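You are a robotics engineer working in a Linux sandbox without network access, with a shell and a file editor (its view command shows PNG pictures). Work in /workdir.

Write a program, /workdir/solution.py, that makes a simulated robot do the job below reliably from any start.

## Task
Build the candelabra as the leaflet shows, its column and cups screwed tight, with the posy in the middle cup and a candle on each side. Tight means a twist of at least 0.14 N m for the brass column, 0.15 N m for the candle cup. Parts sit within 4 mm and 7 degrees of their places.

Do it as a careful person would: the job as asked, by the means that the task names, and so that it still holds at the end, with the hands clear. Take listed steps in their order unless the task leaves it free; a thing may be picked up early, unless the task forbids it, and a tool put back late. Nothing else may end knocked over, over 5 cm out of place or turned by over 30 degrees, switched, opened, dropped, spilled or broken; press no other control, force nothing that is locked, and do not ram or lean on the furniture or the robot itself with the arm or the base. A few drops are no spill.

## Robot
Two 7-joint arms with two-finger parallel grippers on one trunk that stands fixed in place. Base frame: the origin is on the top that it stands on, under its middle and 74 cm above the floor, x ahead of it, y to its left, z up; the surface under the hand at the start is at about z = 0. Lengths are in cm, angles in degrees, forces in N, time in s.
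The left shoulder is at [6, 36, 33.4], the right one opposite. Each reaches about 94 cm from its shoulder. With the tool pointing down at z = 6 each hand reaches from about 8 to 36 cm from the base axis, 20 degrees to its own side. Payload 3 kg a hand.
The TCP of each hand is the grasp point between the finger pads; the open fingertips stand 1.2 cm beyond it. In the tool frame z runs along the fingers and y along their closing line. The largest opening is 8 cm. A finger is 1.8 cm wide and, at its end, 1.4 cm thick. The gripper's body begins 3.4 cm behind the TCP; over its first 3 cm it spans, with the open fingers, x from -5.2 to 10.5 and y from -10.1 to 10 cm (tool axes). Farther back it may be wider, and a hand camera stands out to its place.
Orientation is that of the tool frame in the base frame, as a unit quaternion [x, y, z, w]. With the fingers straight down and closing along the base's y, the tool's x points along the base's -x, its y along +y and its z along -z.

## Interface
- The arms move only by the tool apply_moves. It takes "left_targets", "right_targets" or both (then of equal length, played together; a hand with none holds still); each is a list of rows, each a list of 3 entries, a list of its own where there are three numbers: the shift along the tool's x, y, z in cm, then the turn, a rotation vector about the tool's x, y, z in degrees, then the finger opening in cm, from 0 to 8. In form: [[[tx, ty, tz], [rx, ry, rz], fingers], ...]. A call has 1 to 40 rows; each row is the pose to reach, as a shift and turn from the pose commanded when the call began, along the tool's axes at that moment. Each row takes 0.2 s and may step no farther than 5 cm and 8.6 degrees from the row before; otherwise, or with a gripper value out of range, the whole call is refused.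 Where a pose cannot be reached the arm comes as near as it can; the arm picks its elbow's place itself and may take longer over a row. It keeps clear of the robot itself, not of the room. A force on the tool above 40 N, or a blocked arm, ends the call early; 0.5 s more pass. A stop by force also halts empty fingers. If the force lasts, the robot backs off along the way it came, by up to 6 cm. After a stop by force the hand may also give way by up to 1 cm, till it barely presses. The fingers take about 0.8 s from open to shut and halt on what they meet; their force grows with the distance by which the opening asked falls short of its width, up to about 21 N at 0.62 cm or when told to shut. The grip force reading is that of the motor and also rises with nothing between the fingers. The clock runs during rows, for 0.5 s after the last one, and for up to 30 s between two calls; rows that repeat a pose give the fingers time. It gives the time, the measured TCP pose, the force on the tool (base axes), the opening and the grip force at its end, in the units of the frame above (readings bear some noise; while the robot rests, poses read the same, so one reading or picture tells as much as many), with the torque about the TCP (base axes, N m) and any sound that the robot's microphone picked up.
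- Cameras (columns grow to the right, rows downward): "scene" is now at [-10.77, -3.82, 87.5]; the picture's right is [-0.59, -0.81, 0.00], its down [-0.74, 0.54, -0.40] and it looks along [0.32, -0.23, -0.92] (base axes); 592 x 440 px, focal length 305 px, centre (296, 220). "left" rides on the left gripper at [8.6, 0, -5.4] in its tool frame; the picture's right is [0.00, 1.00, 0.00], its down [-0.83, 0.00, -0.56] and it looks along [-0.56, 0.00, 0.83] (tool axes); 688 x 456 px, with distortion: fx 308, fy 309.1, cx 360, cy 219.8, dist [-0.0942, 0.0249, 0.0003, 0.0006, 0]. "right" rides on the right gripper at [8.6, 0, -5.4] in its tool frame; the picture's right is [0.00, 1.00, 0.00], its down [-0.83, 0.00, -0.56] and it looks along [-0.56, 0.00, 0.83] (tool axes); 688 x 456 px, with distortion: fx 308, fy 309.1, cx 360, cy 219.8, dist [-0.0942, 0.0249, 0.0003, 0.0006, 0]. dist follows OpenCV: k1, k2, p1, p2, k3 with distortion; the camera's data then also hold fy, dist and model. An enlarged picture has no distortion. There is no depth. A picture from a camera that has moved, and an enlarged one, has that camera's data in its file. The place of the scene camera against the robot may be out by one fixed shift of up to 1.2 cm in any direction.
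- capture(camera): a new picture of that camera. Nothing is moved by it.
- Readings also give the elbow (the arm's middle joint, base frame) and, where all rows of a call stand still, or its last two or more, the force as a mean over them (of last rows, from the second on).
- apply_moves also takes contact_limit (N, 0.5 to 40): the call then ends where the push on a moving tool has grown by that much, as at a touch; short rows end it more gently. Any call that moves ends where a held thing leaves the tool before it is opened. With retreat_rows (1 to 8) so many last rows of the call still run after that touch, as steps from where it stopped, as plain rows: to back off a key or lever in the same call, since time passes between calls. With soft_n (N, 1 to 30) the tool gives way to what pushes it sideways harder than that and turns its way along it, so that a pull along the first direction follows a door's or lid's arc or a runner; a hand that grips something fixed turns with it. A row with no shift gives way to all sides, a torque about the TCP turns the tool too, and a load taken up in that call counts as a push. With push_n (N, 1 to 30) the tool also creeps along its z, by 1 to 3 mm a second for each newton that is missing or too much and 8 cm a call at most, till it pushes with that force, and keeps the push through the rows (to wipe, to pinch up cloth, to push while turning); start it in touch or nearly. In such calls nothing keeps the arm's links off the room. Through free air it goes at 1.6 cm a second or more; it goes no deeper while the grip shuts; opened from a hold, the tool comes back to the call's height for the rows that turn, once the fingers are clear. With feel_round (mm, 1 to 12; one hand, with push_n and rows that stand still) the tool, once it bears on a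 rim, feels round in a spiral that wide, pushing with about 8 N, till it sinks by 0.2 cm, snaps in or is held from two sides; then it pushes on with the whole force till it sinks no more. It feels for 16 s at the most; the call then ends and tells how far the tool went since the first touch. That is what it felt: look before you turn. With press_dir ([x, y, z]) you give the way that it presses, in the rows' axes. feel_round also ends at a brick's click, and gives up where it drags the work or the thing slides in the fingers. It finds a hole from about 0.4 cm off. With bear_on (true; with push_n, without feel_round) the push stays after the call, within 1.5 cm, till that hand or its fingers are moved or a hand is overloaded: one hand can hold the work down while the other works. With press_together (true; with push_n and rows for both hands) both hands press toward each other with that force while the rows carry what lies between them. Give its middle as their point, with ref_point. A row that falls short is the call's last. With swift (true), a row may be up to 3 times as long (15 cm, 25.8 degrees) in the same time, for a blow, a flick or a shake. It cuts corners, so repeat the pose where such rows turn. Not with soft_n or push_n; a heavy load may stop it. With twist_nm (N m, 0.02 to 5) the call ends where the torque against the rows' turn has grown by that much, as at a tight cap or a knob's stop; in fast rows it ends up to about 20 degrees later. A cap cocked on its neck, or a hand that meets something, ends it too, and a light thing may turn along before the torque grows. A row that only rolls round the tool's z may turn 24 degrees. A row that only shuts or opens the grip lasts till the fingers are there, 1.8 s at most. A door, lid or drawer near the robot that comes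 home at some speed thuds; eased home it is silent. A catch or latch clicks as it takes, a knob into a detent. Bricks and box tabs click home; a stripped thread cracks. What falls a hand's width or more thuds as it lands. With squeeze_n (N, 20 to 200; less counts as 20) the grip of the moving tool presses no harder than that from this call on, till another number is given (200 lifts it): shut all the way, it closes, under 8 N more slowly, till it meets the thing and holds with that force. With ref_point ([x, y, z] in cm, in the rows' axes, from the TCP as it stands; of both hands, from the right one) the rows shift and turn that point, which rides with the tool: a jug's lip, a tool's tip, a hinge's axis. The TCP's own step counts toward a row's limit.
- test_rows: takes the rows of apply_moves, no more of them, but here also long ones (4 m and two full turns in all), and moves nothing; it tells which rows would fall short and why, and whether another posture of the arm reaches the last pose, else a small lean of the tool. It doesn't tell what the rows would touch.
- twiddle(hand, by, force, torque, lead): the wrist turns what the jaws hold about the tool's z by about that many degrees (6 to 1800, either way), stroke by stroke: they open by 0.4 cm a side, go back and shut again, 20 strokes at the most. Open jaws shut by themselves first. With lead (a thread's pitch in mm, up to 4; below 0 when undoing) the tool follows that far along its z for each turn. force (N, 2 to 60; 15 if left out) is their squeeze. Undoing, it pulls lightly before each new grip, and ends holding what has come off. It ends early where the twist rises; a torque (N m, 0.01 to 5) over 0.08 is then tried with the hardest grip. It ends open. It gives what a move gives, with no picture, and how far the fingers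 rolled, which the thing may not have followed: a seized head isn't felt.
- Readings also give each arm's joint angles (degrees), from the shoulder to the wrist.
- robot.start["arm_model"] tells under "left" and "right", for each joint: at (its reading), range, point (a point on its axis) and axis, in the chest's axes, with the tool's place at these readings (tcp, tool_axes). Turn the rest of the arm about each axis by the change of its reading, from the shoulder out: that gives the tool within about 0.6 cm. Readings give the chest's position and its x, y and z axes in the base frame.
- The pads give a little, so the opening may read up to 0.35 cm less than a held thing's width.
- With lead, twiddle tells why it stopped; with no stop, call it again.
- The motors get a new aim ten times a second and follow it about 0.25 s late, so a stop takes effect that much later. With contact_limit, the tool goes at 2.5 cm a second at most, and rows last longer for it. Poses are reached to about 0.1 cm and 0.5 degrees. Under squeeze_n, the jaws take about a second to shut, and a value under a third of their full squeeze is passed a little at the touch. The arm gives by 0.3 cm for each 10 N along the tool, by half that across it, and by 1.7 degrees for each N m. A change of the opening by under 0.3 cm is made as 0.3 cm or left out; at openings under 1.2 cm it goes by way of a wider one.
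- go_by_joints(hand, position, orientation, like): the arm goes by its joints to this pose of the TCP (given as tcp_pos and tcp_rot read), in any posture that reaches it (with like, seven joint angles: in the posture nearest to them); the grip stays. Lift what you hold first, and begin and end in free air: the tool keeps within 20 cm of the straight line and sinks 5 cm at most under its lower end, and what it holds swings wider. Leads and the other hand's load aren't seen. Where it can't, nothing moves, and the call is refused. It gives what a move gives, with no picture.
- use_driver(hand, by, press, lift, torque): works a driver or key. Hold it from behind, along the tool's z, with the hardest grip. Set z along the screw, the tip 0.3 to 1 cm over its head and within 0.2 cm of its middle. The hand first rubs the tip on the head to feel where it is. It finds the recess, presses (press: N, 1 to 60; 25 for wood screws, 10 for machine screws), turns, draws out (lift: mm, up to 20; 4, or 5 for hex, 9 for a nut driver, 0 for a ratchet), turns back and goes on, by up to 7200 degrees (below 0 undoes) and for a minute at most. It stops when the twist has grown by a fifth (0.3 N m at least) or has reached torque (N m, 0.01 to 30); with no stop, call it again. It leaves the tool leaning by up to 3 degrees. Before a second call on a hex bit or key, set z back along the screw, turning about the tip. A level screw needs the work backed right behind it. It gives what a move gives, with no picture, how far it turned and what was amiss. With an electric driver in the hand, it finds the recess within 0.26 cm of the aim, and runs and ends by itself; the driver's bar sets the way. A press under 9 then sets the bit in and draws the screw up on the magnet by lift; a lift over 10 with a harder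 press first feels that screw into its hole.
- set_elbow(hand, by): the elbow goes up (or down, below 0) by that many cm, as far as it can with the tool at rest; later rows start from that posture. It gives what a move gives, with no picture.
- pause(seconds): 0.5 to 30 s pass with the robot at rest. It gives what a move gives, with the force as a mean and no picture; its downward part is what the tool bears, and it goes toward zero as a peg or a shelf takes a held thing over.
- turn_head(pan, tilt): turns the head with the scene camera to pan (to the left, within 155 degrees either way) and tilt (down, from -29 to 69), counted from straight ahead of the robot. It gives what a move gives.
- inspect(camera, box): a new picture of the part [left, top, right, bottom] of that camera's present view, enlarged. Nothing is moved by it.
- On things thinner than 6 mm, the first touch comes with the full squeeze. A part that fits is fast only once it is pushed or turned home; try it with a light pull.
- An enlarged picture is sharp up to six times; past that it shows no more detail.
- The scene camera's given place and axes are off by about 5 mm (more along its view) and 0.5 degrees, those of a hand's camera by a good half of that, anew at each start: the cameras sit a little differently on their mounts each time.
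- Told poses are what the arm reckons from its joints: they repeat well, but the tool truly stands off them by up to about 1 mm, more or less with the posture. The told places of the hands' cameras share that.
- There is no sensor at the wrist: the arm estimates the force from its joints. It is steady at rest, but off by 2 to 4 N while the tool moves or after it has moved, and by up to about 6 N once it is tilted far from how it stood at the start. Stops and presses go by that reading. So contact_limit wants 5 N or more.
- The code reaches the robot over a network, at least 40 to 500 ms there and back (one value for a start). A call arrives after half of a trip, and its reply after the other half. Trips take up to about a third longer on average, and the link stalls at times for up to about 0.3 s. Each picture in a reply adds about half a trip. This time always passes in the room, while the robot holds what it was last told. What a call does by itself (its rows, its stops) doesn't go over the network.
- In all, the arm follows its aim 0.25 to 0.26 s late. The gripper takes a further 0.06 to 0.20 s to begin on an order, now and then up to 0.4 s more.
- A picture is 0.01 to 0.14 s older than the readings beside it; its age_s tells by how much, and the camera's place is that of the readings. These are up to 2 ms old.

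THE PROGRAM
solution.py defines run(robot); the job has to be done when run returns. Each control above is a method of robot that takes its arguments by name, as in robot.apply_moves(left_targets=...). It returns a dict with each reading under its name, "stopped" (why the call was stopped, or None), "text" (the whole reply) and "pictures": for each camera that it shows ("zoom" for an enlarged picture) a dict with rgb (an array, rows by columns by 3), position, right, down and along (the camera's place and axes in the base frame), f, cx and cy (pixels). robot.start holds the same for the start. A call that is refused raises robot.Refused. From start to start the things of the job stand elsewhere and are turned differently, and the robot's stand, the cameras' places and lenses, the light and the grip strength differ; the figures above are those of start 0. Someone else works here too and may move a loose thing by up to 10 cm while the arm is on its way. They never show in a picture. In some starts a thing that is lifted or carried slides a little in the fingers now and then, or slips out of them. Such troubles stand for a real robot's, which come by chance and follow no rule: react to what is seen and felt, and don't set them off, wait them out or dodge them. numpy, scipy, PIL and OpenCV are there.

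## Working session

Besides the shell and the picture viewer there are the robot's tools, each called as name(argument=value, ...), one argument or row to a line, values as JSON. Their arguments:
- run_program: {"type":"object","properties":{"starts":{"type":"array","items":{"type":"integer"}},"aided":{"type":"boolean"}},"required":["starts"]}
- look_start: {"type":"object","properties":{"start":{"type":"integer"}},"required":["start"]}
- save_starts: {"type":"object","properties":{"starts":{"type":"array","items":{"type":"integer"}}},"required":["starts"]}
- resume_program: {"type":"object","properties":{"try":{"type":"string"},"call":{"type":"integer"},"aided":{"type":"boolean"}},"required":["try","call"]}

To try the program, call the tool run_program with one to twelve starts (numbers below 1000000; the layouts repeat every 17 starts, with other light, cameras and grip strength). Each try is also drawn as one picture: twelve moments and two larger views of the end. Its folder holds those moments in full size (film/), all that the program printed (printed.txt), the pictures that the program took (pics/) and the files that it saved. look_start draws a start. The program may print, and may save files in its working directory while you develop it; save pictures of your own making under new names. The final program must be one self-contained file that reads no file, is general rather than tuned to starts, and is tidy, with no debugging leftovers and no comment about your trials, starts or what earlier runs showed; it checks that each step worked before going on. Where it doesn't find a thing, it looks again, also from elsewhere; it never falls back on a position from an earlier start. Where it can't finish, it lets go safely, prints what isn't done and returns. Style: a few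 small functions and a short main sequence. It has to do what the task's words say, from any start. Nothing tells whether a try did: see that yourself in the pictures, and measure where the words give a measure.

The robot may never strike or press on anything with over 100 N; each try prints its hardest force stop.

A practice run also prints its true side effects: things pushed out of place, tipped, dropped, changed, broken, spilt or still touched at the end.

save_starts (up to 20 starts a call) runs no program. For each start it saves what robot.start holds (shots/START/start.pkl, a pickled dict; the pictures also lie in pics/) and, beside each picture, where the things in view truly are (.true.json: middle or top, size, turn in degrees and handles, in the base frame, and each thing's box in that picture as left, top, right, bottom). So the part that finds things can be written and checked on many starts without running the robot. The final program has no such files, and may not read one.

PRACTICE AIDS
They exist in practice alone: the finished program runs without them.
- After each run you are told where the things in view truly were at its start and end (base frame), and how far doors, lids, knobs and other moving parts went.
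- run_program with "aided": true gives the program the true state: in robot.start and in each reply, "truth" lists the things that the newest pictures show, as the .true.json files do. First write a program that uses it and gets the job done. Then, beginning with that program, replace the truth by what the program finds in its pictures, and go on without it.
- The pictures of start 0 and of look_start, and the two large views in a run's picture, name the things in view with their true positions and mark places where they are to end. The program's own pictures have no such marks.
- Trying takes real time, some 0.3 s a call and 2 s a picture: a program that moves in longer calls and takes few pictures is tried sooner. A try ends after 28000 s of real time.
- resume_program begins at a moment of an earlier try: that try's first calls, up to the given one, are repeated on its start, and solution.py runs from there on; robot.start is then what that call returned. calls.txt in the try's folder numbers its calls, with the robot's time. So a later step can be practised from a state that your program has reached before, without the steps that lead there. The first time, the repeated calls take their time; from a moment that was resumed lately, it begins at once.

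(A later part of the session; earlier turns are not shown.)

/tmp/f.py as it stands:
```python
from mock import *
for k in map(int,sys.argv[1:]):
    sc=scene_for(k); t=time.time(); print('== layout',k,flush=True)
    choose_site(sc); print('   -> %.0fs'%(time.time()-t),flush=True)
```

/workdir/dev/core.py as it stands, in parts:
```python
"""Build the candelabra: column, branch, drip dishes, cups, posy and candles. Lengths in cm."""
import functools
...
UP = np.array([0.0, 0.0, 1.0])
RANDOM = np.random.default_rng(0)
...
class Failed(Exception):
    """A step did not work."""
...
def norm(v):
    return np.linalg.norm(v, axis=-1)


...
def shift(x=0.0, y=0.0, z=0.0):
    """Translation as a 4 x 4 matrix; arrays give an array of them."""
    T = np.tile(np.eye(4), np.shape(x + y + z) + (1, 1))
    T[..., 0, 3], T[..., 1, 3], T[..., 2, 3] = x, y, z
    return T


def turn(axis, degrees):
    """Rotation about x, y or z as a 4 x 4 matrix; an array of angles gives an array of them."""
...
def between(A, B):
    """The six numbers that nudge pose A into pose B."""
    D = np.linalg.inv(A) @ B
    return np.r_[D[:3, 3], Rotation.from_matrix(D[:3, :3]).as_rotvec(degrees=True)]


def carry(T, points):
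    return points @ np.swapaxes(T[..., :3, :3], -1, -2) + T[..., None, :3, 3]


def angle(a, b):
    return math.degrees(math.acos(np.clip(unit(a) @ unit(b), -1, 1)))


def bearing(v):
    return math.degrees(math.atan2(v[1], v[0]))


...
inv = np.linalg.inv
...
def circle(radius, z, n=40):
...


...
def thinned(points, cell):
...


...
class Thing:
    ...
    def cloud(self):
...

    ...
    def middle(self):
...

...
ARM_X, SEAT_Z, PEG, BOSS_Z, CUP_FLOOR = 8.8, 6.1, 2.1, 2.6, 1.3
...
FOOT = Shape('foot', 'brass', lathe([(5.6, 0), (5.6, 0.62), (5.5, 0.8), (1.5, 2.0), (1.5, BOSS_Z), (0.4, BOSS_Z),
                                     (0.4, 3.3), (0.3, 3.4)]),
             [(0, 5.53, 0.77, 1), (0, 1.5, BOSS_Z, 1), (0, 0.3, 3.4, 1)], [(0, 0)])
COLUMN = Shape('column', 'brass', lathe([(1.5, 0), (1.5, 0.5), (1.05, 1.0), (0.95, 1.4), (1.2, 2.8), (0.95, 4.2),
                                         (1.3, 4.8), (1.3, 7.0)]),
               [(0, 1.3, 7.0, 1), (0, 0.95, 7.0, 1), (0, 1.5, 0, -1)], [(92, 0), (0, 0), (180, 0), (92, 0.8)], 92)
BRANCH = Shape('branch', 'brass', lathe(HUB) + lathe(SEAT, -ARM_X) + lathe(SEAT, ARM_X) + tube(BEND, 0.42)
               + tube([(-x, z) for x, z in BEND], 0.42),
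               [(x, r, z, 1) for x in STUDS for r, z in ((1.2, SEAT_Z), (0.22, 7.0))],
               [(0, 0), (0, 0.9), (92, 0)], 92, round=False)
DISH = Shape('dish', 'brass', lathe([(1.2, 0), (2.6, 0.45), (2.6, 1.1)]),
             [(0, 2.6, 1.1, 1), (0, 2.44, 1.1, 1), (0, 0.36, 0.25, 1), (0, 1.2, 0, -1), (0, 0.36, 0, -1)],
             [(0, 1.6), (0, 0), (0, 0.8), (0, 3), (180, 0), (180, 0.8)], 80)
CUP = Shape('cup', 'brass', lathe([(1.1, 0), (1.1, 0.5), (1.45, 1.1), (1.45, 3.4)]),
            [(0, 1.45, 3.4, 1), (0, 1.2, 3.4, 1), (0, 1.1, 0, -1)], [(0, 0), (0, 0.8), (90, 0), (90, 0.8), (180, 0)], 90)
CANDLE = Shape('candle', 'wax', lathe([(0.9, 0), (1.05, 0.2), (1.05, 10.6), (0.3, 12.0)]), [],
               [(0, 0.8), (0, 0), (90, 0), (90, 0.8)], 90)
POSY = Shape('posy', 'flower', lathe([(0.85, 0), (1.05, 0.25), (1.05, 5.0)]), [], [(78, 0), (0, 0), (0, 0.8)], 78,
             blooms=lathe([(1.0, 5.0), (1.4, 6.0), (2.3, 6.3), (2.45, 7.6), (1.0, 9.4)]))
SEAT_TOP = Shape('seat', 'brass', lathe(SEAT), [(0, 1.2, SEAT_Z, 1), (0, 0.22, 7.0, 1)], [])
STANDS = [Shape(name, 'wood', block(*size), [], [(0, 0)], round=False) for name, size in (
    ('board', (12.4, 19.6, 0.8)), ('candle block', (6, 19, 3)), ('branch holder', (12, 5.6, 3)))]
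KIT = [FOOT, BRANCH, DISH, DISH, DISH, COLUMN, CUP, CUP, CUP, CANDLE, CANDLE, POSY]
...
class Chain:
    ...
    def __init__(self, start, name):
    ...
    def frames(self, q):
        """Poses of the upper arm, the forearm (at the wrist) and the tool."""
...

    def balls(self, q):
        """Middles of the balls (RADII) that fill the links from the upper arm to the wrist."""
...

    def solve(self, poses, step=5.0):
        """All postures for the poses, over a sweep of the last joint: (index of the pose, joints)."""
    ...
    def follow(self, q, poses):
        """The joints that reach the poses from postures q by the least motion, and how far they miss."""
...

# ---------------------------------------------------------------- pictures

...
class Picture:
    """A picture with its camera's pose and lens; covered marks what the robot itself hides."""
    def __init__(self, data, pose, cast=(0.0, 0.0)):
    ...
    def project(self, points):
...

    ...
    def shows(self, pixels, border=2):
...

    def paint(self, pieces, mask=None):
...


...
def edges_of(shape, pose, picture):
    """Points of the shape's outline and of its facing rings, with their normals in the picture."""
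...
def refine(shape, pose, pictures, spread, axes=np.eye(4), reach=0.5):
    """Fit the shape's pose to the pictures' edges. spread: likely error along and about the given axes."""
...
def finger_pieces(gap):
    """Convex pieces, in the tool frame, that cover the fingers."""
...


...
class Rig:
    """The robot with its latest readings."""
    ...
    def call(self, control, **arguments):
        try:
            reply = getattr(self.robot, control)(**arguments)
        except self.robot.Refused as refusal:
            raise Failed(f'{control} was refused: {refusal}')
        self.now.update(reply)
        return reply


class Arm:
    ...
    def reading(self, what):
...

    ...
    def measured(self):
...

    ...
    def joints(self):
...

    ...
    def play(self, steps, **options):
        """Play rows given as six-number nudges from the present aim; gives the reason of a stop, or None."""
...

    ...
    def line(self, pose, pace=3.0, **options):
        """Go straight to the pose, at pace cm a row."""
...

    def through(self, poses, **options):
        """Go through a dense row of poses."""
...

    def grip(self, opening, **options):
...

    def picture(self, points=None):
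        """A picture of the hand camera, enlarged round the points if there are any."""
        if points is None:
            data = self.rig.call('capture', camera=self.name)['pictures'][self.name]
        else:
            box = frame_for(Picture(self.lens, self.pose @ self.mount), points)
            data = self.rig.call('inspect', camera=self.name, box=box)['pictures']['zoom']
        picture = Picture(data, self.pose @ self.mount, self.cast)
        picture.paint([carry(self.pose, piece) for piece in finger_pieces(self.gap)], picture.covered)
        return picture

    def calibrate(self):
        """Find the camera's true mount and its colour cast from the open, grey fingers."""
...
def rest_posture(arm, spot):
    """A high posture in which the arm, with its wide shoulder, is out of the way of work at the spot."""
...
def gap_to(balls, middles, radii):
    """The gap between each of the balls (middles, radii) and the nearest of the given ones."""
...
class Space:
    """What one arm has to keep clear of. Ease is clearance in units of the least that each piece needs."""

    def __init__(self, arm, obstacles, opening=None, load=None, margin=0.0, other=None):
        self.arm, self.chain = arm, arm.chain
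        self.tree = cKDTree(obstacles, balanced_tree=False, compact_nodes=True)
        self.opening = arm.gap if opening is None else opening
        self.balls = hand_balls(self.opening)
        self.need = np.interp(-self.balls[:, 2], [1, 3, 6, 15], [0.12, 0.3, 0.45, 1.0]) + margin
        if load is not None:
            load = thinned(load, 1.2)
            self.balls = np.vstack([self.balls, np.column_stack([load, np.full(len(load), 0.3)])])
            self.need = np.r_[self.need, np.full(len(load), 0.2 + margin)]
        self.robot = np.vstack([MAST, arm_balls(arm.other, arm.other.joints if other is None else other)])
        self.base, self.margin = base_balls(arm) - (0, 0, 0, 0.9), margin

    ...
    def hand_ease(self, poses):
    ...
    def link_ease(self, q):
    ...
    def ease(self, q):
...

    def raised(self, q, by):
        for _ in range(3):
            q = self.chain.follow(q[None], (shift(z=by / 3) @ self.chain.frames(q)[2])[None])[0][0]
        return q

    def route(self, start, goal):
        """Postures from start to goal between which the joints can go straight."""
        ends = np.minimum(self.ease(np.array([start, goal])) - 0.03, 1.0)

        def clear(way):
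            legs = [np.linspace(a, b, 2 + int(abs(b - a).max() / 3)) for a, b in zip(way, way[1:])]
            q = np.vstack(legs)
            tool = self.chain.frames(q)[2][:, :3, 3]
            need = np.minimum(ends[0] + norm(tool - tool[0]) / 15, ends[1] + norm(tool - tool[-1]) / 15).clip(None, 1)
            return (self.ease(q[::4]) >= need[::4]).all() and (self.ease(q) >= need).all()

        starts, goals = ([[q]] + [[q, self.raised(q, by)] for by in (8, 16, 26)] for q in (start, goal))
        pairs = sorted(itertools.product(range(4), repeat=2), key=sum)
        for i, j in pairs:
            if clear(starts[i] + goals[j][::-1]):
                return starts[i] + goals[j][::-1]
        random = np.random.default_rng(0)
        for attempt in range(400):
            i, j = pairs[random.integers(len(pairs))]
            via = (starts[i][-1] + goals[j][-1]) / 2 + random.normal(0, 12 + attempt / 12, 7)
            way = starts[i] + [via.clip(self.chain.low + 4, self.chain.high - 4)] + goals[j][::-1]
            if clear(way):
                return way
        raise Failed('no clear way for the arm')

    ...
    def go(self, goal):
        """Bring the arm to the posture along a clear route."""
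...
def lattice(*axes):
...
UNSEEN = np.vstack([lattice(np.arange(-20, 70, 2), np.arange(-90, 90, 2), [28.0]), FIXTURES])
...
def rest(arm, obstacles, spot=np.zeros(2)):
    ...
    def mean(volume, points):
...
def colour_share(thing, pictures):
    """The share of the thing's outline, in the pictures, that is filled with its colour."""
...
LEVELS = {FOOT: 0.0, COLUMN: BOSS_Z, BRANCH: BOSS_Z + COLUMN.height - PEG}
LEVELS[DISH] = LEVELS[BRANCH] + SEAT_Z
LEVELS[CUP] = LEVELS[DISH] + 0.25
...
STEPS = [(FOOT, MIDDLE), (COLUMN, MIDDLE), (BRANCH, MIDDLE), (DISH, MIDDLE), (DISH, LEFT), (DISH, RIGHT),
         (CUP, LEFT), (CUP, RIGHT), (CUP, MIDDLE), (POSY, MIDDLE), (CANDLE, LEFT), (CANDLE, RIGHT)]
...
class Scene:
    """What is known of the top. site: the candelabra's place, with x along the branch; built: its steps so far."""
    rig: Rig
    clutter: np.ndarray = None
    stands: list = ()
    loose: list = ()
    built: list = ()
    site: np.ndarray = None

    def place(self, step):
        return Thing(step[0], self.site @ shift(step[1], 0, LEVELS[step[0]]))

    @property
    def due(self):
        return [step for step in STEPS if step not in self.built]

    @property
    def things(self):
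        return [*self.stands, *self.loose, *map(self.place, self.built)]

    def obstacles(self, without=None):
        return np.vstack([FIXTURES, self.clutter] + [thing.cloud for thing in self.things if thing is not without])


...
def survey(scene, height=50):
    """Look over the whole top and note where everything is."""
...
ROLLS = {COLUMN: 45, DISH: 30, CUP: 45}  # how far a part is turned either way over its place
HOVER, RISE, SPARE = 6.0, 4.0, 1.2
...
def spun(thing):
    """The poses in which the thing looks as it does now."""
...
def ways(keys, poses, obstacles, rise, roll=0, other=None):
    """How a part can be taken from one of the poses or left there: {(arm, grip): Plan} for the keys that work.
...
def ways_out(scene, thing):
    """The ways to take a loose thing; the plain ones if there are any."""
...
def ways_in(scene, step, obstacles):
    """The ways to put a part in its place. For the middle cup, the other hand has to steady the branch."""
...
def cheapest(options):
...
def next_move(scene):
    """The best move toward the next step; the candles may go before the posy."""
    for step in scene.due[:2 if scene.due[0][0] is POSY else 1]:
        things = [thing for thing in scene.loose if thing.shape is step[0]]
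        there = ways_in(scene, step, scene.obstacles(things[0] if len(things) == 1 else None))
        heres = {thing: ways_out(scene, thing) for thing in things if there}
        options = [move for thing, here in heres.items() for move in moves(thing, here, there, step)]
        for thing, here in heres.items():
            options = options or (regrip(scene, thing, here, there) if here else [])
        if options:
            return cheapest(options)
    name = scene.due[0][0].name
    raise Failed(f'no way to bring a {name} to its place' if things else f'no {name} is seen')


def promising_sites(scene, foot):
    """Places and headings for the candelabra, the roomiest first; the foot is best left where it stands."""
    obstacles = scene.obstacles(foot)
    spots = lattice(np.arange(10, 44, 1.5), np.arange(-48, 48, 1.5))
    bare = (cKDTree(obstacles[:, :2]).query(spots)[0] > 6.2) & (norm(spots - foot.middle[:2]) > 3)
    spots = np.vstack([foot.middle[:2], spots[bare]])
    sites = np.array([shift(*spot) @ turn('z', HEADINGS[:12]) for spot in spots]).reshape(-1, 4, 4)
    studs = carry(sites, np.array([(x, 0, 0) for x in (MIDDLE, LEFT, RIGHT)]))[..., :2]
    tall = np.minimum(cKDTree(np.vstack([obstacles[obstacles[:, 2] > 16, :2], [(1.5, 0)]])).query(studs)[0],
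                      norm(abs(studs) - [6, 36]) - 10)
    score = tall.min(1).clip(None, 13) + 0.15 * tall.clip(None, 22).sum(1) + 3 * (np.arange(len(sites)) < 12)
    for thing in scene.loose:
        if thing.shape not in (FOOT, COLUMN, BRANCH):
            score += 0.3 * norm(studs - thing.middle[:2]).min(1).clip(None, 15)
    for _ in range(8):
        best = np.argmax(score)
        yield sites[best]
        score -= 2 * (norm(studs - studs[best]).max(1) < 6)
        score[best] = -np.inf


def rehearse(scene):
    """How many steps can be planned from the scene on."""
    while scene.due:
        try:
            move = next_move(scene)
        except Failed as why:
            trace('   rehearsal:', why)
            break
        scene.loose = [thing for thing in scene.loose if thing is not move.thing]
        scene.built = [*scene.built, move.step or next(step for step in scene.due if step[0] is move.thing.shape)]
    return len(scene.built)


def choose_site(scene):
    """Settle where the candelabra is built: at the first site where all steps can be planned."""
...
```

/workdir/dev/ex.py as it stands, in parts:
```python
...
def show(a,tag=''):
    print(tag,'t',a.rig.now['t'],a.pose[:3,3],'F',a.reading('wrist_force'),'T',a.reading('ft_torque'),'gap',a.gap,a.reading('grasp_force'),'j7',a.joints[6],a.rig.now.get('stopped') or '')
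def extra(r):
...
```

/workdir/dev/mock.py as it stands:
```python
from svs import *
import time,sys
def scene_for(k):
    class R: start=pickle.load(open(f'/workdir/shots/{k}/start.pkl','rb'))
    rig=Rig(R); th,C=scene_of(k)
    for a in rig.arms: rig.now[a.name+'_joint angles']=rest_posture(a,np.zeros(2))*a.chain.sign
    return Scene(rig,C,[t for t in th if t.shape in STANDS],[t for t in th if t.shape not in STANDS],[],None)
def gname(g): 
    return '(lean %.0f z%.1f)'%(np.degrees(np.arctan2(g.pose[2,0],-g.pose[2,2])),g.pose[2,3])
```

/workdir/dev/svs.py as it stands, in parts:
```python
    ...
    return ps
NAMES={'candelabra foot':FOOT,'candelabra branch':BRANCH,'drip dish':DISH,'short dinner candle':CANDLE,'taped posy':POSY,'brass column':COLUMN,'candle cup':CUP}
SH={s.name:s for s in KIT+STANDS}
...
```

```bash
cd /workdir && cat > /tmp/g.py <<'E'
from mock import *
# why no way in for cups at a site
k=int(sys.argv[1]); x,y,yaw=map(float,sys.argv[2:5])
sc=scene_for(k); sc.site=shift(x,y)@turn('z',yaw); sc.built=STEPS[:6]
sc.loose=[t for t in sc.loose if t.shape in (CUP,CANDLE,POSY)]
obs=sc.obstacles()
for step in STEPS[6:9]:
    pl=sc.place(step); poses=spun(pl); g=GRIPS[CUP][0]
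    for arm in sc.rig.arms:
        sp=Space(arm,obs,g.width+SPARE,other=rest_posture(arm.other,pl.middle))
        T=poses@g.pose
        mid,rad=carry(T,sp.balls[:,:3]),sp.balls[:,3]
        room=(sp.room(mid,rad)/sp.need).min(-1)
        rob=gap_to(sp.robot,mid,rad).min(-1); base=gap_to(sp.base,mid,rad).min(-1)
        idx,q=arm.chain.solve(T,8.)
        le=sp.link_ease(q) if len(q) else np.zeros(0)
        link=[le[idx==i].max() if (idx==i).any() else -9 for i in range(len(T))]
        f=lambda v:''.join('#' if e>=1 else '-' if e>-8 else 'x' for e in v)
        print(step[1],pl.middle.round(1),arm.name.ljust(5),'room',f(room),'robot',f(rob),'base',f(base),'link',f(link),[len(ways([(arm,g)],poses,obs,RISE,r)) for r in (0,15,30,45)])
E
./py /tmp/g.py 0 24 -22.5 135; ./py /tmp/g.py 1 29.5 -45 45;  ./py /tmp/g.py 4 23.5 -21 135; ./py /tmp/g.py 6 12.3 6.7 135; cat /tmp/f0.txt | tail -32
```

```text
-8.8 [ 30.2 -28.7  15.6] left  room ######################## robot ------------------------ base ######################## link ######################## [0, 0, 0, 0]
-8.8 [ 30.2 -28.7  15.6] right room ######################## robot ######################## base ######################## link xxxxxxxxxxxxxxxxxxxxxxxx [0, 0, 0, 0]
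8.8 [ 17.8 -16.3  15.6] left  room ######################## robot ######################## base ######################## link ######################## [0, 0, 0, 0]
8.8 [ 17.8 -16.3  15.6] right room ######################## robot ######################## base ######################## link xxxxxxxxxxxxxxxxxxxxxxxx [0, 0, 0, 0]
0.0 [ 24.  -22.5  15.6] left  room ######################## robot ######################## base ######################## link ######################## [0, 0, 0, 0]
0.0 [ 24.  -22.5  15.6] right room ######################## robot ######################## base ######################## link xxxxxxxxxxxxxxxxxxxxxxxx [0, 0, 0, 0]
-8.8 [ 23.3 -51.2  15.6] left  room ######################## robot ######################## base ######################## link xxxxxxxxxxxxxxxxxxxxxxxx [0, 0, 0, 0]
-8.8 [ 23.3 -51.2  15.6] right room ######################## robot ######################## base ######################## link xxxxxxxxxxxxxxxxxxxxxxxx [0, 0, 0, 0]
8.8 [ 35.7 -38.8  15.6] left  room ######################## robot ------------------------ base ######################## link #############xx######### [0, 0, 0, 0]
8.8 [ 35.7 -38.8  15.6] right room ######################## robot ######################## base ######################## link ######################## [1, 1, 1, 1]
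0.0 [ 29.5 -45.   15.6] left  room ######################## robot ------------------------ base ######################## link xxxxxxxxxxxxxxxxxxxxxxxx [0, 0, 0, 0]
0.0 [ 29.5 -45.   15.6] right room ######################## robot ######################## base ######################## link xxxxxxxxxxxxxxxxxxxxxxxx [0, 0, 0, 0]
-8.8 [ 29.7 -27.2  15.6] left  room ######################## robot ######################## base ######################## link ######################## [1, 1, 1, 1]
-8.8 [ 29.7 -27.2  15.6] right room ######################## robot ######################## base ######################## link xxxxxxxxxxxxxxxxxxxxxxxx [0, 0, 0, 0]
8.8 [ 17.3 -14.8  15.6] left  room ######################## robot ######################## base ######################## link ######################## [0, 0, 0, 0]
8.8 [ 17.3 -14.8  15.6] right room ######################## robot ######################## base ######################## link xxxxxxxxxxxxxxxxxxxxxxxx [0, 0, 0, 0]
0.0 [ 23.5 -21.   15.6] left  room ######################## robot ######################## base ######################## link ######################## [0, 0, 0, 0]
0.0 [ 23.5 -21.   15.6] right room ######################## robot ######################## base ######################## link xxxxxxxxxxxxxxxxxxxxxxxx [0, 0, 0, 0]
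-8.8 [18.5  0.5 15.6] left  room ######################## robot ######################## base ######################## link ######################## [1, 1, 1, 1]
-8.8 [18.5  0.5 15.6] right room ######################## robot ######################## base ######################## link ######################## [1, 1, 1, 1]
8.8 [ 6.1 12.9 15.6] left  room ######################## robot ######################## base ######################## link xxxxxxxxxxxxxxxxxxxxxxxx [0, 0, 0, 0]
8.8 [ 6.1 12.9 15.6] right room ######################## robot ######################## base ######################## link ------------------------ [0, 0, 0, 0]
0.0 [12.3  6.7 15.6] left  room ######################## robot ######################## base ######################## link ######################## [1, 1, 1, 1]
0.0 [12.3  6.7 15.6] right room ######################## robot ######################## base ######################## link ##-##################### [1, 1, 1, 1]
   -> 99s
== layout 2
   rehearsal: no way to bring a cup to its place
site [ 43. -36.] 15  8
site [ 34. -12.] 150  12
   -> 92s
== layout 4
   rehearsal: no way to bring a cup to its place
site [ 23.5 -21. ] 135  7
   rehearsal: no way to bring a cup to its place
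site [ 10.  -13.5] 0  6
   rehearsal: no way to bring a cup to its place
site [ 14.5 -15. ] 150  6
   rehearsal: no way to bring a cup to its place
site [14.5 -6. ] 105  6
   rehearsal: no way to bring a cup to its place
site [ 23.5 -21. ] 120  6
   rehearsal: no way to bring a cup to its place
site [ 17.5 -19.5] 135  6
   rehearsal: no way to bring a cup to its place
site [ 14.5 -12. ] 120  6
site [ 38.5 -25.5] 75  12
   -> 261s
== layout 6
   rehearsal: no way to bring a cup to its place
site [12.3  6.7] 135 stays 7
site [ 35.5 -18. ] 105  12
   -> 68s
== layout 8
site [16.6 -4.4] 105 stays 12
   -> 55s
== layout 10
```

```bash
cd /workdir && pkill -f /tmp/f.py; python3 - <<'E'
p='src/j_grips.py'; s=open(p).read()
s=s.replace("""                      norm(abs(studs) - [6, 36]) - 10)
    score = tall""","""                      norm(abs(studs) - [6, 36]) - 16)
    score = tall""")
s=s.replace('''def rehearse(scene):
    """How many steps can be planned from the scene on."""
    while scene.due:
''','''def rehearse(scene):
    """How many steps can be planned from the scene on; none if a cup can't be screwed on."""
    for count, step in enumerate(STEPS):
        if step[0] is CUP and not ways_in(scene, step, replace(scene, loose=[], built=STEPS[:count]).obstacles()):
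            return 0
    while scene.due:
''')
s=s.replace("    for _ in range(8):\n        best = np.argmax(score)","    for _ in range(12):\n        best = np.argmax(score)")
s=s.replace('''    for step in scene.due[:2 if scene.due[0][0] is POSY else 1]:
        things = [thing for thing in scene.loose if thing.shape is step[0]]
        there = ways_in(scene, step, scene.obstacles(things[0] if len(things) == 1 else None))
        heres = {thing: ways_out(scene, thing) for thing in things if there}
''','''    held = scene.held
    for step in scene.due[:2 if scene.due[0][0] is POSY else 1]:
        things = [thing for thing in ([held.thing] if held else scene.loose) if thing.shape is step[0]]
        there = ways_in(scene, step, scene.obstacles(things[0] if len(things) == 1 else None))
        heres = {thing: {(held.arm, held.grip): held.take} if held else ways_out(scene, thing)
                 for thing in things if there}
''')
s=s.replace("            return cheapest(options)\n    name","            return min(options, key=lambda move: move.cost + 2 * scene.misses.count((move.arm, move.grip)))\n    name")
open(p,'w').write(s)

p='src/i_scene.py'; s=open(p).read()
s=s.replace("LEVELS[DISH] = LEVELS[BRANCH] + SEAT_Z","LEVELS[SEAT_TOP], LEVELS[DISH] = LEVELS[BRANCH], LEVELS[BRANCH] + SEAT_Z")
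s=s.replace("    site: np.ndarray = None\n","    site: np.ndarray = None\n    held: 'Move' = None  # the move whose thing is in a hand\n    misses: tuple = ()  # the arms and grips with which a move has failed\n")
open(p,'w').write(s)

p='src/f_plan.py'; s=open(p).read()
s=s.replace('''    def raised(self, q, by):
        for _ in range(3):
            q = self.chain.follow(q[None], (shift(z=by / 3) @ self.chain.frames(q)[2])[None])[0][0]
        return q
''','''    def exits(self, q):
        """Rows of postures that lead from q into the open: upward, or back along the fingers and then upward."""
        def moved(q, by):
            for _ in range(3):
                q = self.chain.follow(q[None], (shift(*by / 3) @ self.chain.frames(q)[2])[None])[0][0]
            return q

        backs = [moved(q, -back * self.chain.frames(q)[2][:3, 2]) for back in (5, 11)]
        return [[q]] + [[q, moved(q, by * UP)] for by in (8, 16, 26)] + [[q, b, moved(b, 14 * UP)] for b in backs]
''')
s=s.replace('''        starts, goals = ([[q]] + [[q, self.raised(q, by)] for by in (8, 16, 26)] for q in (start, goal))
        pairs = sorted(itertools.product(range(4), repeat=2), key=sum)
''','''        starts, goals = self.exits(start), self.exits(goal)
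        pairs = sorted(itertools.product(range(len(starts)), repeat=2), key=sum)
''')
s=s.replace("        random = np.random.default_rng(0)\n        for attempt in range(400):\n            i, j = pairs[random.integers(len(pairs))]\n            via = (starts[i][-1] + goals[j][-1]) / 2 + random.normal(",
"        for attempt in range(600):\n            i, j = pairs[RANDOM.integers(len(pairs))]\n            via = (starts[i][-1] + goals[j][-1]) / 2 + RANDOM.normal(")
s=s.replace('''        if load is not None:
            load = thinned(load, 1.2)
''','''        if opening is None and arm.load:
            load = thinned(arm.load.cloud, 1.2)
''').replace("def __init__(self, arm, obstacles, opening=None, load=None, margin=0.0, other=None):","def __init__(self, arm, obstacles, opening=None, margin=0.0, other=None):")
s=s.replace('''"""What one arm has to keep clear of. Ease is clearance in units of the least that each piece needs."""''',
'''"""What one arm has to keep clear of. Ease is clearance in units of the least that each piece needs.

    Without an opening, the hand is taken as it is now, with its load.
    """''')
open(p,'w').write(s)

p='src/e_move.py'; s=open(p).read()
s=s.replace('''    def picture(self, points=None):
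        """A picture of the hand camera, enlarged round the points if there are any."""
''','''    def view(self, data, pose, load):
        """The camera's picture with the tool at the pose; the fingers and the load cover their parts of it."""
        picture = Picture(data, pose @ self.mount, self.cast)
        if load:
            picture.covered = cv2.dilate(picture.paint([carry(pose, piece) for piece in load.pieces]), np.ones((15, 15)))
        picture.paint([carry(pose, piece) for piece in finger_pieces(self.gap)], picture.covered)
        return picture

    def picture(self, points=None, past_load=True):
        """A picture of the hand camera, enlarged round the points if there are any."""
''')
s=s.replace('''        picture = Picture(data, self.pose @ self.mount, self.cast)
        picture.paint([carry(self.pose, piece) for piece in finger_pieces(self.gap)], picture.covered)
        return picture

    def calibrate''','''        return self.view(data, self.pose, past_load and self.load)

    def calibrate''')
s=s.replace('''        self.now.update(reply)
        return reply
''','''        self.now.update(reply)
        log_call(control, arguments, reply)  # DEV
        return reply
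''')
open(p,'w').write(s)
E
cat > src/k_work.py <<'E'


# ---------------------------------------------------------------- handling the parts

SUPPORTS = {COLUMN: FOOT, BRANCH: COLUMN, DISH: SEAT_TOP, CUP: DISH, CANDLE: CUP, POSY: CUP}
ENTRIES = {FOOT: 0.0, COLUMN: 0.8, BRANCH: PEG, DISH: 1.0, CUP: 0.7, CANDLE: PEG, POSY: PEG}  # how deep they go on
RUNS = {COLUMN: 0.53, CUP: 0.37}  # how far their threads run


def around(thing, margin):
    return np.vstack([thing.cloud + margin, thing.cloud - margin])


def about(pose, degrees):
    """A turn about the upright line through the pose's origin."""
    return shift(*pose[:3, 3]) @ turn('z', degrees) @ shift(*-pose[:3, 3])


def travel(scene, arm, q):
    """Bring the arm to the posture, once the other one has made room."""
    rest(arm.other, scene.obstacles(), arm.chain.frames(q)[2][:3, 3])
    Space(arm, scene.obstacles(), margin=1.0).go(q)


def ease_to(arm, pose):
    """Go gently to the pose; tells whether the tool got there."""
    arm.line(pose, pace=0.5, contact_limit=9)
    return norm(between(arm.measured, pose)[:3]) < 0.3


def look_again(arm, thing):
    """The pose of a loose thing, from close by. One that lies may also point the other way."""
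    picture = arm.picture(around(thing, 1.2))
    twins = about(shift(*thing.middle), [0, 180] if 45 < thing.tilt < 135 else [0]) @ thing.pose
    pose, quality = max((refine(thing.shape, pose, [picture], [0.3, 0.3, 0.05, 0, 0, 3], reach=0.9) for pose in twins),
                        key=lambda fit: fit[1])
    share = colour_share(Thing(thing.shape, pose), [picture])
    trace('look', thing.shape, thing.pose, pose, quality, share, [picture])
    if quality < 0.3 or share < 0.5:
        raise Failed(f'the {thing.shape.name} is not where it was seen')
    return pose


def take(scene, move):
    """Take the move's thing; tells whether it lay near enough to where the plan had it."""
    arm, thing, plan = move.arm, move.thing, move.take
    travel(scene, arm, plan.joints[2])
    arm.grip(plan.opening)
    before, thing.pose = thing.pose, look_again(arm, thing)
    poses = thing.pose @ inv(before) @ plan.poses
    if norm(between(plan.poses[0], poses[0])[3:]) > 15 or Space(arm, scene.obstacles()).hand_ease(poses).min() < 0:
        return False
    arm.line(poses[2])
    if ease_to(arm, poses[0]):
        arm.grip(0)
    trace('gap', arm.gap, move.grip.width)
    if not -0.45 < arm.gap - move.grip.width < 0.3:
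        arm.grip(plan.opening)
        arm.line(poses[2])
        raise Failed(f'the {thing.shape.name} could not be gripped')
    arm.load, scene.held = Thing(thing.shape, inv(move.grip.pose)), move
    scene.loose.remove(thing)
    if arm.line(poses[3], pace=0.7):
        raise Failed(f'the {thing.shape.name} could not be lifted')
    return True


def see_load(arm):
    """Measure how the load sits in the fingers."""
    held = Thing(arm.load.shape, arm.pose @ arm.load.pose)
    picture = arm.picture(around(held, 0.8), past_load=False)
    pose, quality = refine(held.shape, held.pose, [picture], [0.25, 0.02, 0.25, 0.5, 3, 0.5], arm.pose, reach=0.8)
    trace('load', held.shape, held.pose, pose, quality, arm.gap, [picture])
    if arm.gap < 0.8:
        raise Failed(f'the {held.shape.name} was lost')
    if quality > 0.3:
        arm.load.pose = inv(arm.pose) @ pose


def best_view(scene, arm, pose, thing):
    """The tool's pose, near the given one, from which the thing shows best past the fingers and their load."""
    steps = lattice(np.arange(-8, 9, 4.0), np.arange(-8, 9, 4.0))
    poses, space = shift(*steps.T) @ pose, Space(arm, scene.obstacles(), margin=0.3)
    q, miss = arm.chain.follow(np.tile(arm.joints, (len(poses), 1)), poses)
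    view = arm.view(arm.lens, pose, arm.load)
    top = thing.cloud[thing.cloud[:, 2] > thing.cloud[:, 2].max() - 2]
    shown = view.shows(view.project(top - np.insert(steps, 2, 0, axis=1)[:, None]), 25).mean(1)
    halfway = space.hand_ease(shift(*steps.T / 2) @ pose)
    free = (np.minimum(space.ease(q), halfway) >= 1) & (miss < 0.1) | (norm(steps) == 0)
    return poses[np.argmax(np.where(free, shown.clip(0, 0.7) - 0.02 * norm(steps), -1))]


def find_place(scene, move):
    """Look, with the part in hand, at what it goes on; gives the pose that the part is to have there."""
    arm, (shape, x) = move.arm, move.step
    place = move.leave.poses[0] @ inv(move.grip.pose)
    if shape is FOOT:
        return place
    support, pictures = scene.place((SUPPORTS[shape], x)), []
    for roll in sorted({ROLLS.get(shape, 0), -ROLLS.get(shape, 0)}):
        arm.line(best_view(scene, arm, about(place, roll) @ move.leave.poses[3], support))
        pictures.append(arm.picture(around(support, 1.0)))
    pose, quality = refine(support.shape, support.pose, pictures, [0.35, 0.35, 0.25 if x else 0.08, 0, 0, 0], reach=0.9)
    trace('support', support.shape, support.pose, pose, quality, 0, pictures)
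    if quality < 0.35:
        raise Failed(f'the {support.shape.name} is not where it was seen')
    if x:
        scene.site = scene.site @ turn('z', bearing((inv(scene.site) @ pose)[:2, 3] / x))
    else:
        scene.site = shift(*(pose - scene.site)[:2, 3]) @ scene.site
    return shift(*(pose - place)[:2, 3]) @ place


def lower(arm, place, entry):
    """Lower the load toward its place until it bears; gives how high above the place it stopped."""
    goal = place @ inv(arm.load.pose)
    arm.line(shift(z=max(entry + 0.8, arm.pose[2, 3] - goal[2, 3] - 1)) @ goal, pace=1.5)
    arm.line(shift(z=entry + 0.7) @ goal, pace=1.0)
    arm.line(shift(z=-0.7) @ goal, pace=0.1, contact_limit=5)
    trace('lowered', round(arm.measured[2, 3] - goal[2, 3], 2), arm.reading('wrist_force'), arm.rig.now['stopped'])
    return arm.measured[2, 3] - goal[2, 3]


def let_go(scene, arm, opening):
    """Open the fingers and draw them back."""
    arm.grip(opening)
    arm.load = scene.held = None
    arm.line(arm.aim @ shift(z=-HOVER), pace=1.5)


def put_down(scene, move):
    """Put the load on the bare top."""
    arm = move.arm
    place = shift(z=-0.3) @ move.leave.poses[0] @ inv(move.grip.pose)
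    see_load(arm)
    if lower(arm, place, 0.0) > 0.8:
        arm.line(move.leave.poses[3])
        raise Failed(f'the {move.thing.shape.name} could not be put down')
    let_go(scene, arm, move.leave.opening)
    thing = Thing(move.thing.shape, place if move.thing.shape is not CUP else place)
    scene.loose.append(thing)


def screw(arm, place, grip, roll):
    """Screw the load on in strokes until it is tight."""
    shape = arm.load.shape
    stroke = [shift(z=-0.06 * t) @ about(place, -2 * roll * t) @ arm.aim for t in np.linspace(0, 1, 13)[1:]]
    stop = arm.through(stroke, twist_nm=0.2)
    centred = shift(z=RUNS[shape] / 3) @ place @ grip.pose
    for count in range(30):
        trace('stroke', count, arm.reading('ft_torque'), arm.reading('wrist_force'), arm.gap, stop)
        if stop and count > 3:
            break
        arm.grip(grip.width + 0.8)
        if count % 3 == 0:
            trace('height', height_of(arm, Thing(shape, place), 0.3))
        arm.line(centred)
        arm.grip(0)
        stop = arm.play([(0, 0, 0.06 * t, 0, 0, 2 * roll * t) for t in np.linspace(0, 1, 7)[1:]], twist_nm=0.2)
    else:
        raise Failed(f'the {shape.name} does not get tight')
    arm.grip(grip.width + 0.8)
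    trace('height', height_of(arm, Thing(shape, place), 0.0))


def height_of(arm, thing, guess):
    """How high the thing is above its pose."""
    picture = arm.picture(around(thing, 0.8), past_load=False)
    pose, quality = refine(thing.shape, shift(z=guess) @ thing.pose, [picture], [0.05, 0.05, 0.3, 1, 1, 0], reach=0.6)
    trace('seen', thing.shape, thing.pose, pose, quality, 0, [picture])
    return pose[2, 3] - thing.pose[2, 3]


def steady(scene, arm, cup, plan):
    """Put the fingers loosely round an outer cup, so that the branch can't turn."""
    arm.grip(plan.opening)
    Space(arm, scene.obstacles(), margin=0.5).go(plan.joints[2])
    pose, quality = refine(CUP, cup.pose, [arm.picture(around(cup, 1.2))], [0.3, 0.3, 0.15, 0, 0, 0], reach=0.9)
    trace('steady', (pose - cup.pose)[:3, 3].round(2), quality)
    poses = shift(*(pose - cup.pose)[:3, 3]) @ plan.poses
    arm.line(poses[2])
    if quality < 0.3 or not ease_to(arm, poses[0]):
        raise Failed('the branch could not be steadied')
    arm.grip(3.15)


def fit(scene, move):
    """Put the load in its place in the candelabra."""
    arm, shape = move.arm, move.step[0]
    for attempt in range(3):
        place = find_place(scene, move)
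        see_load(arm)
        if shape in RUNS:
            place = place @ turn('z', ROLLS[shape])
        if lower(arm, place, ENTRIES[shape]) < RUNS.get(shape, 0) + 0.35:
            break
        arm.line(shift(z=ENTRIES[shape] + 1) @ arm.aim, pace=1.0)
        arm.line(move.leave.poses[3])
    else:
        raise Failed(f'the {shape.name} does not go into its place')
    if move.leave.steadying:
        steady(scene, arm.other, *move.leave.steadying)
    if shape in RUNS:
        screw(arm, place, move.grip, ROLLS[shape])
    let_go(scene, arm, move.leave.opening)
    if move.leave.steadying:
        let_go(scene, arm.other, move.leave.opening)
    scene.built = [*scene.built, move.step]
    trace('height', height_of(arm, Thing(shape, place), 0.0))


def carry_out(scene, move):
    trace('move', move)
    if scene.held or take(scene, move):
        travel(scene, move.arm, move.leave.joints[3])
        (fit if move.step else put_down)(scene, move)
E
cat > src/z_main.py <<'E'


# ---------------------------------------------------------------- the job

def wake(rig):
    """Raise the hands, calibrate their cameras and bring the arms to rest."""
    for arm in rig.arms:
        arm.line(shift(z=max(42 - arm.aim[2, 3], 0)) @ arm.aim)
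        arm.calibrate()
    for arm in sorted(rig.arms, key=lambda arm: arm.side * arm.aim[1, 3]):
        rest(arm, UNSEEN)


def take_stock(scene):
    """After a setback: forget a load that is no longer in the fingers."""
    for arm in scene.rig.arms:
        if arm.load and arm.gap < 0.8:
            arm.load = scene.held = None
        if not arm.load:
            arm.grip(max(arm.gap, 4))


def build(scene, setbacks=0, known=False):
    """Plan and make one move after another; after each setback, look over the top anew."""
    for _ in range(45):
        checkpoint(scene)  # DEV
        try:
            if not known:
                survey(scene, 50 - 3 * (setbacks % 3))
                if not scene.built and not scene.held:
                    choose_site(scene)
                known = True
                checkpoint(scene)  # DEV
            carry_out(scene, next_move(scene))
        except Failed as why:
            print('Setback:', why)
            setbacks, known = setbacks + 1, False
            if setbacks > MOST:  # DEV
                return  # DEV
            take_stock(scene)
        if not scene.due:
            return


def run(robot):
    scene = Scene(Rig(robot))
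    wake(scene.rig)
    build(scene)
    for arm in scene.rig.arms:
        rest(arm, scene.obstacles())
E
cat > dev/hooks.py <<'E'
# development hooks; pasted after the sources in dev/core.py
import pickle as _pk, time as _time
np.set_printoptions(precision=2,suppress=True,linewidth=170)
MOST=3
_S=dict(t=0,n=0,rig=None,truth=None,cp=0)
def log_call(control,arguments,reply):
    _S['t']=reply.get('t',_S['t']); _S['n']+=1
    if reply.get('truth') is not None and control in('capture','inspect'): _S['truth']=reply['truth']
    for l in reply['text'].split('\n'):
        if 'sound' in l or 'heard' in l or 'short' in l: print('      >>',control,l[:200])
_N={'foot':'candelabra foot','branch':'candelabra branch','seat':'candelabra branch','dish':'drip dish','candle':'short dinner candle','posy':'taped posy','column':'brass column','cup':'candle cup'}
def _draw(pic,shape,pose):
    im=pic.rgb[...,::-1].astype(np.uint8).copy(); im[pic.covered>0]=im[pic.covered>0]*.6
    p,n=edges_of(shape,pose,pic)
    for u in pic.project(p): cv2.circle(im,tuple(int(v) for v in u*16),20,(255,0,255),-1,cv2.LINE_AA,4)
    return im
def _g(g): return 'lean %.0f z%.1f'%(np.degrees(np.arctan2(g.pose[2,0],-g.pose[2,2])),g.pads[2,3])
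def trace(*w):
    head='[%5.0f]'%_S['t']
    if len(w)==7 and isinstance(w[1],Shape):
        tag,shape,before,pose,q,extra,pics=w
        th=Thing(shape,pose); d=th.middle-Thing(shape,before).middle
        tr=[np.array(t['centre']) for t in _S['truth'] or [] if t['name']==_N.get(shape.name) and shape.name!='seat']
        e=min((th.middle-c for c in tr),key=norm) if tr else None
        name='f%04d_%s_%s.jpg'%(_S['t'],tag,shape.name)
        cv2.imwrite(name,np.hstack([_draw(p,shape,pose) for p in pics]))
        print(head,' ',tag,shape.name,th.middle,'moved',d,'%.1fdeg'%angle(before[:3,2],pose[:3,2]),'q %.2f x %.2f'%(q,extra),'' if e is None else 'err %s'%e)
    elif w[0]=='move':
        m=w[1]; print(head,'MOVE',m.thing.shape.name,m.thing.middle.round(1),m.arm.name,_g(m.grip),'->',m.step[1] if m.step else ('station',m.leave.poses[0][:3,3].round(1)),'cost %.1f'%m.cost,'cpu %.0f'%_time.process_time())
    else: print(head,' ',*[round(float(x),2) if isinstance(x,float) else x for x in w])
_SH={s.name:s for s in KIT+STANDS}
def checkpoint(scene):
    if scene.clutter is None or scene.held: return
    f=lambda L:[(t.shape.name,t.pose) for t in L]
    _pk.dump(dict(t=_S['t'],clutter=scene.clutter,stands=f(scene.stands),loose=f(scene.loose),built=[STEPS.index(s) for s in scene.built],site=scene.site,
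        arms=[(a.mount,a.cast,a.aim,a.opening,{k:v for k,v in a.lens.items()}) for a in scene.rig.arms]),open('state_%07.1f.pkl'%_S['t'],'wb'))
def restored(robot,path):
    d=_pk.load(open(path,'rb')); robot.start.setdefault('pictures',{})
    for n,a in zip(('left','right'),d['arms']): robot.start['pictures'].setdefault(n,a[4])
    rig=Rig(robot)
    for a,s in zip(rig.arms,d['arms']): a.mount,a.cast,a.aim,a.opening,a.lens=s
    f=lambda L:[Thing(_SH[n],p) for n,p in L]
    return Scene(rig,d['clutter'],f(d['stands']),f(d['loose']),[STEPS[i] for i in d['built']],d['site'])
E
cat > build <<'E'
#!/bin/bash
cd /workdir; cat src/*.py dev/hooks.py > dev/core.py
E
cat > dev/mk.sh <<'E'
#!/bin/bash
# solution.py = dev build (self-contained, with traces); optional extra file appended
cd /workdir; ./build; cat dev/core.py $1 > solution.py
E
chmod +x dev/mk.sh; dev/mk.sh; python3 -c "import ast;ast.parse(open('/workdir/solution.py').read())"
```

```text
(no output)
```

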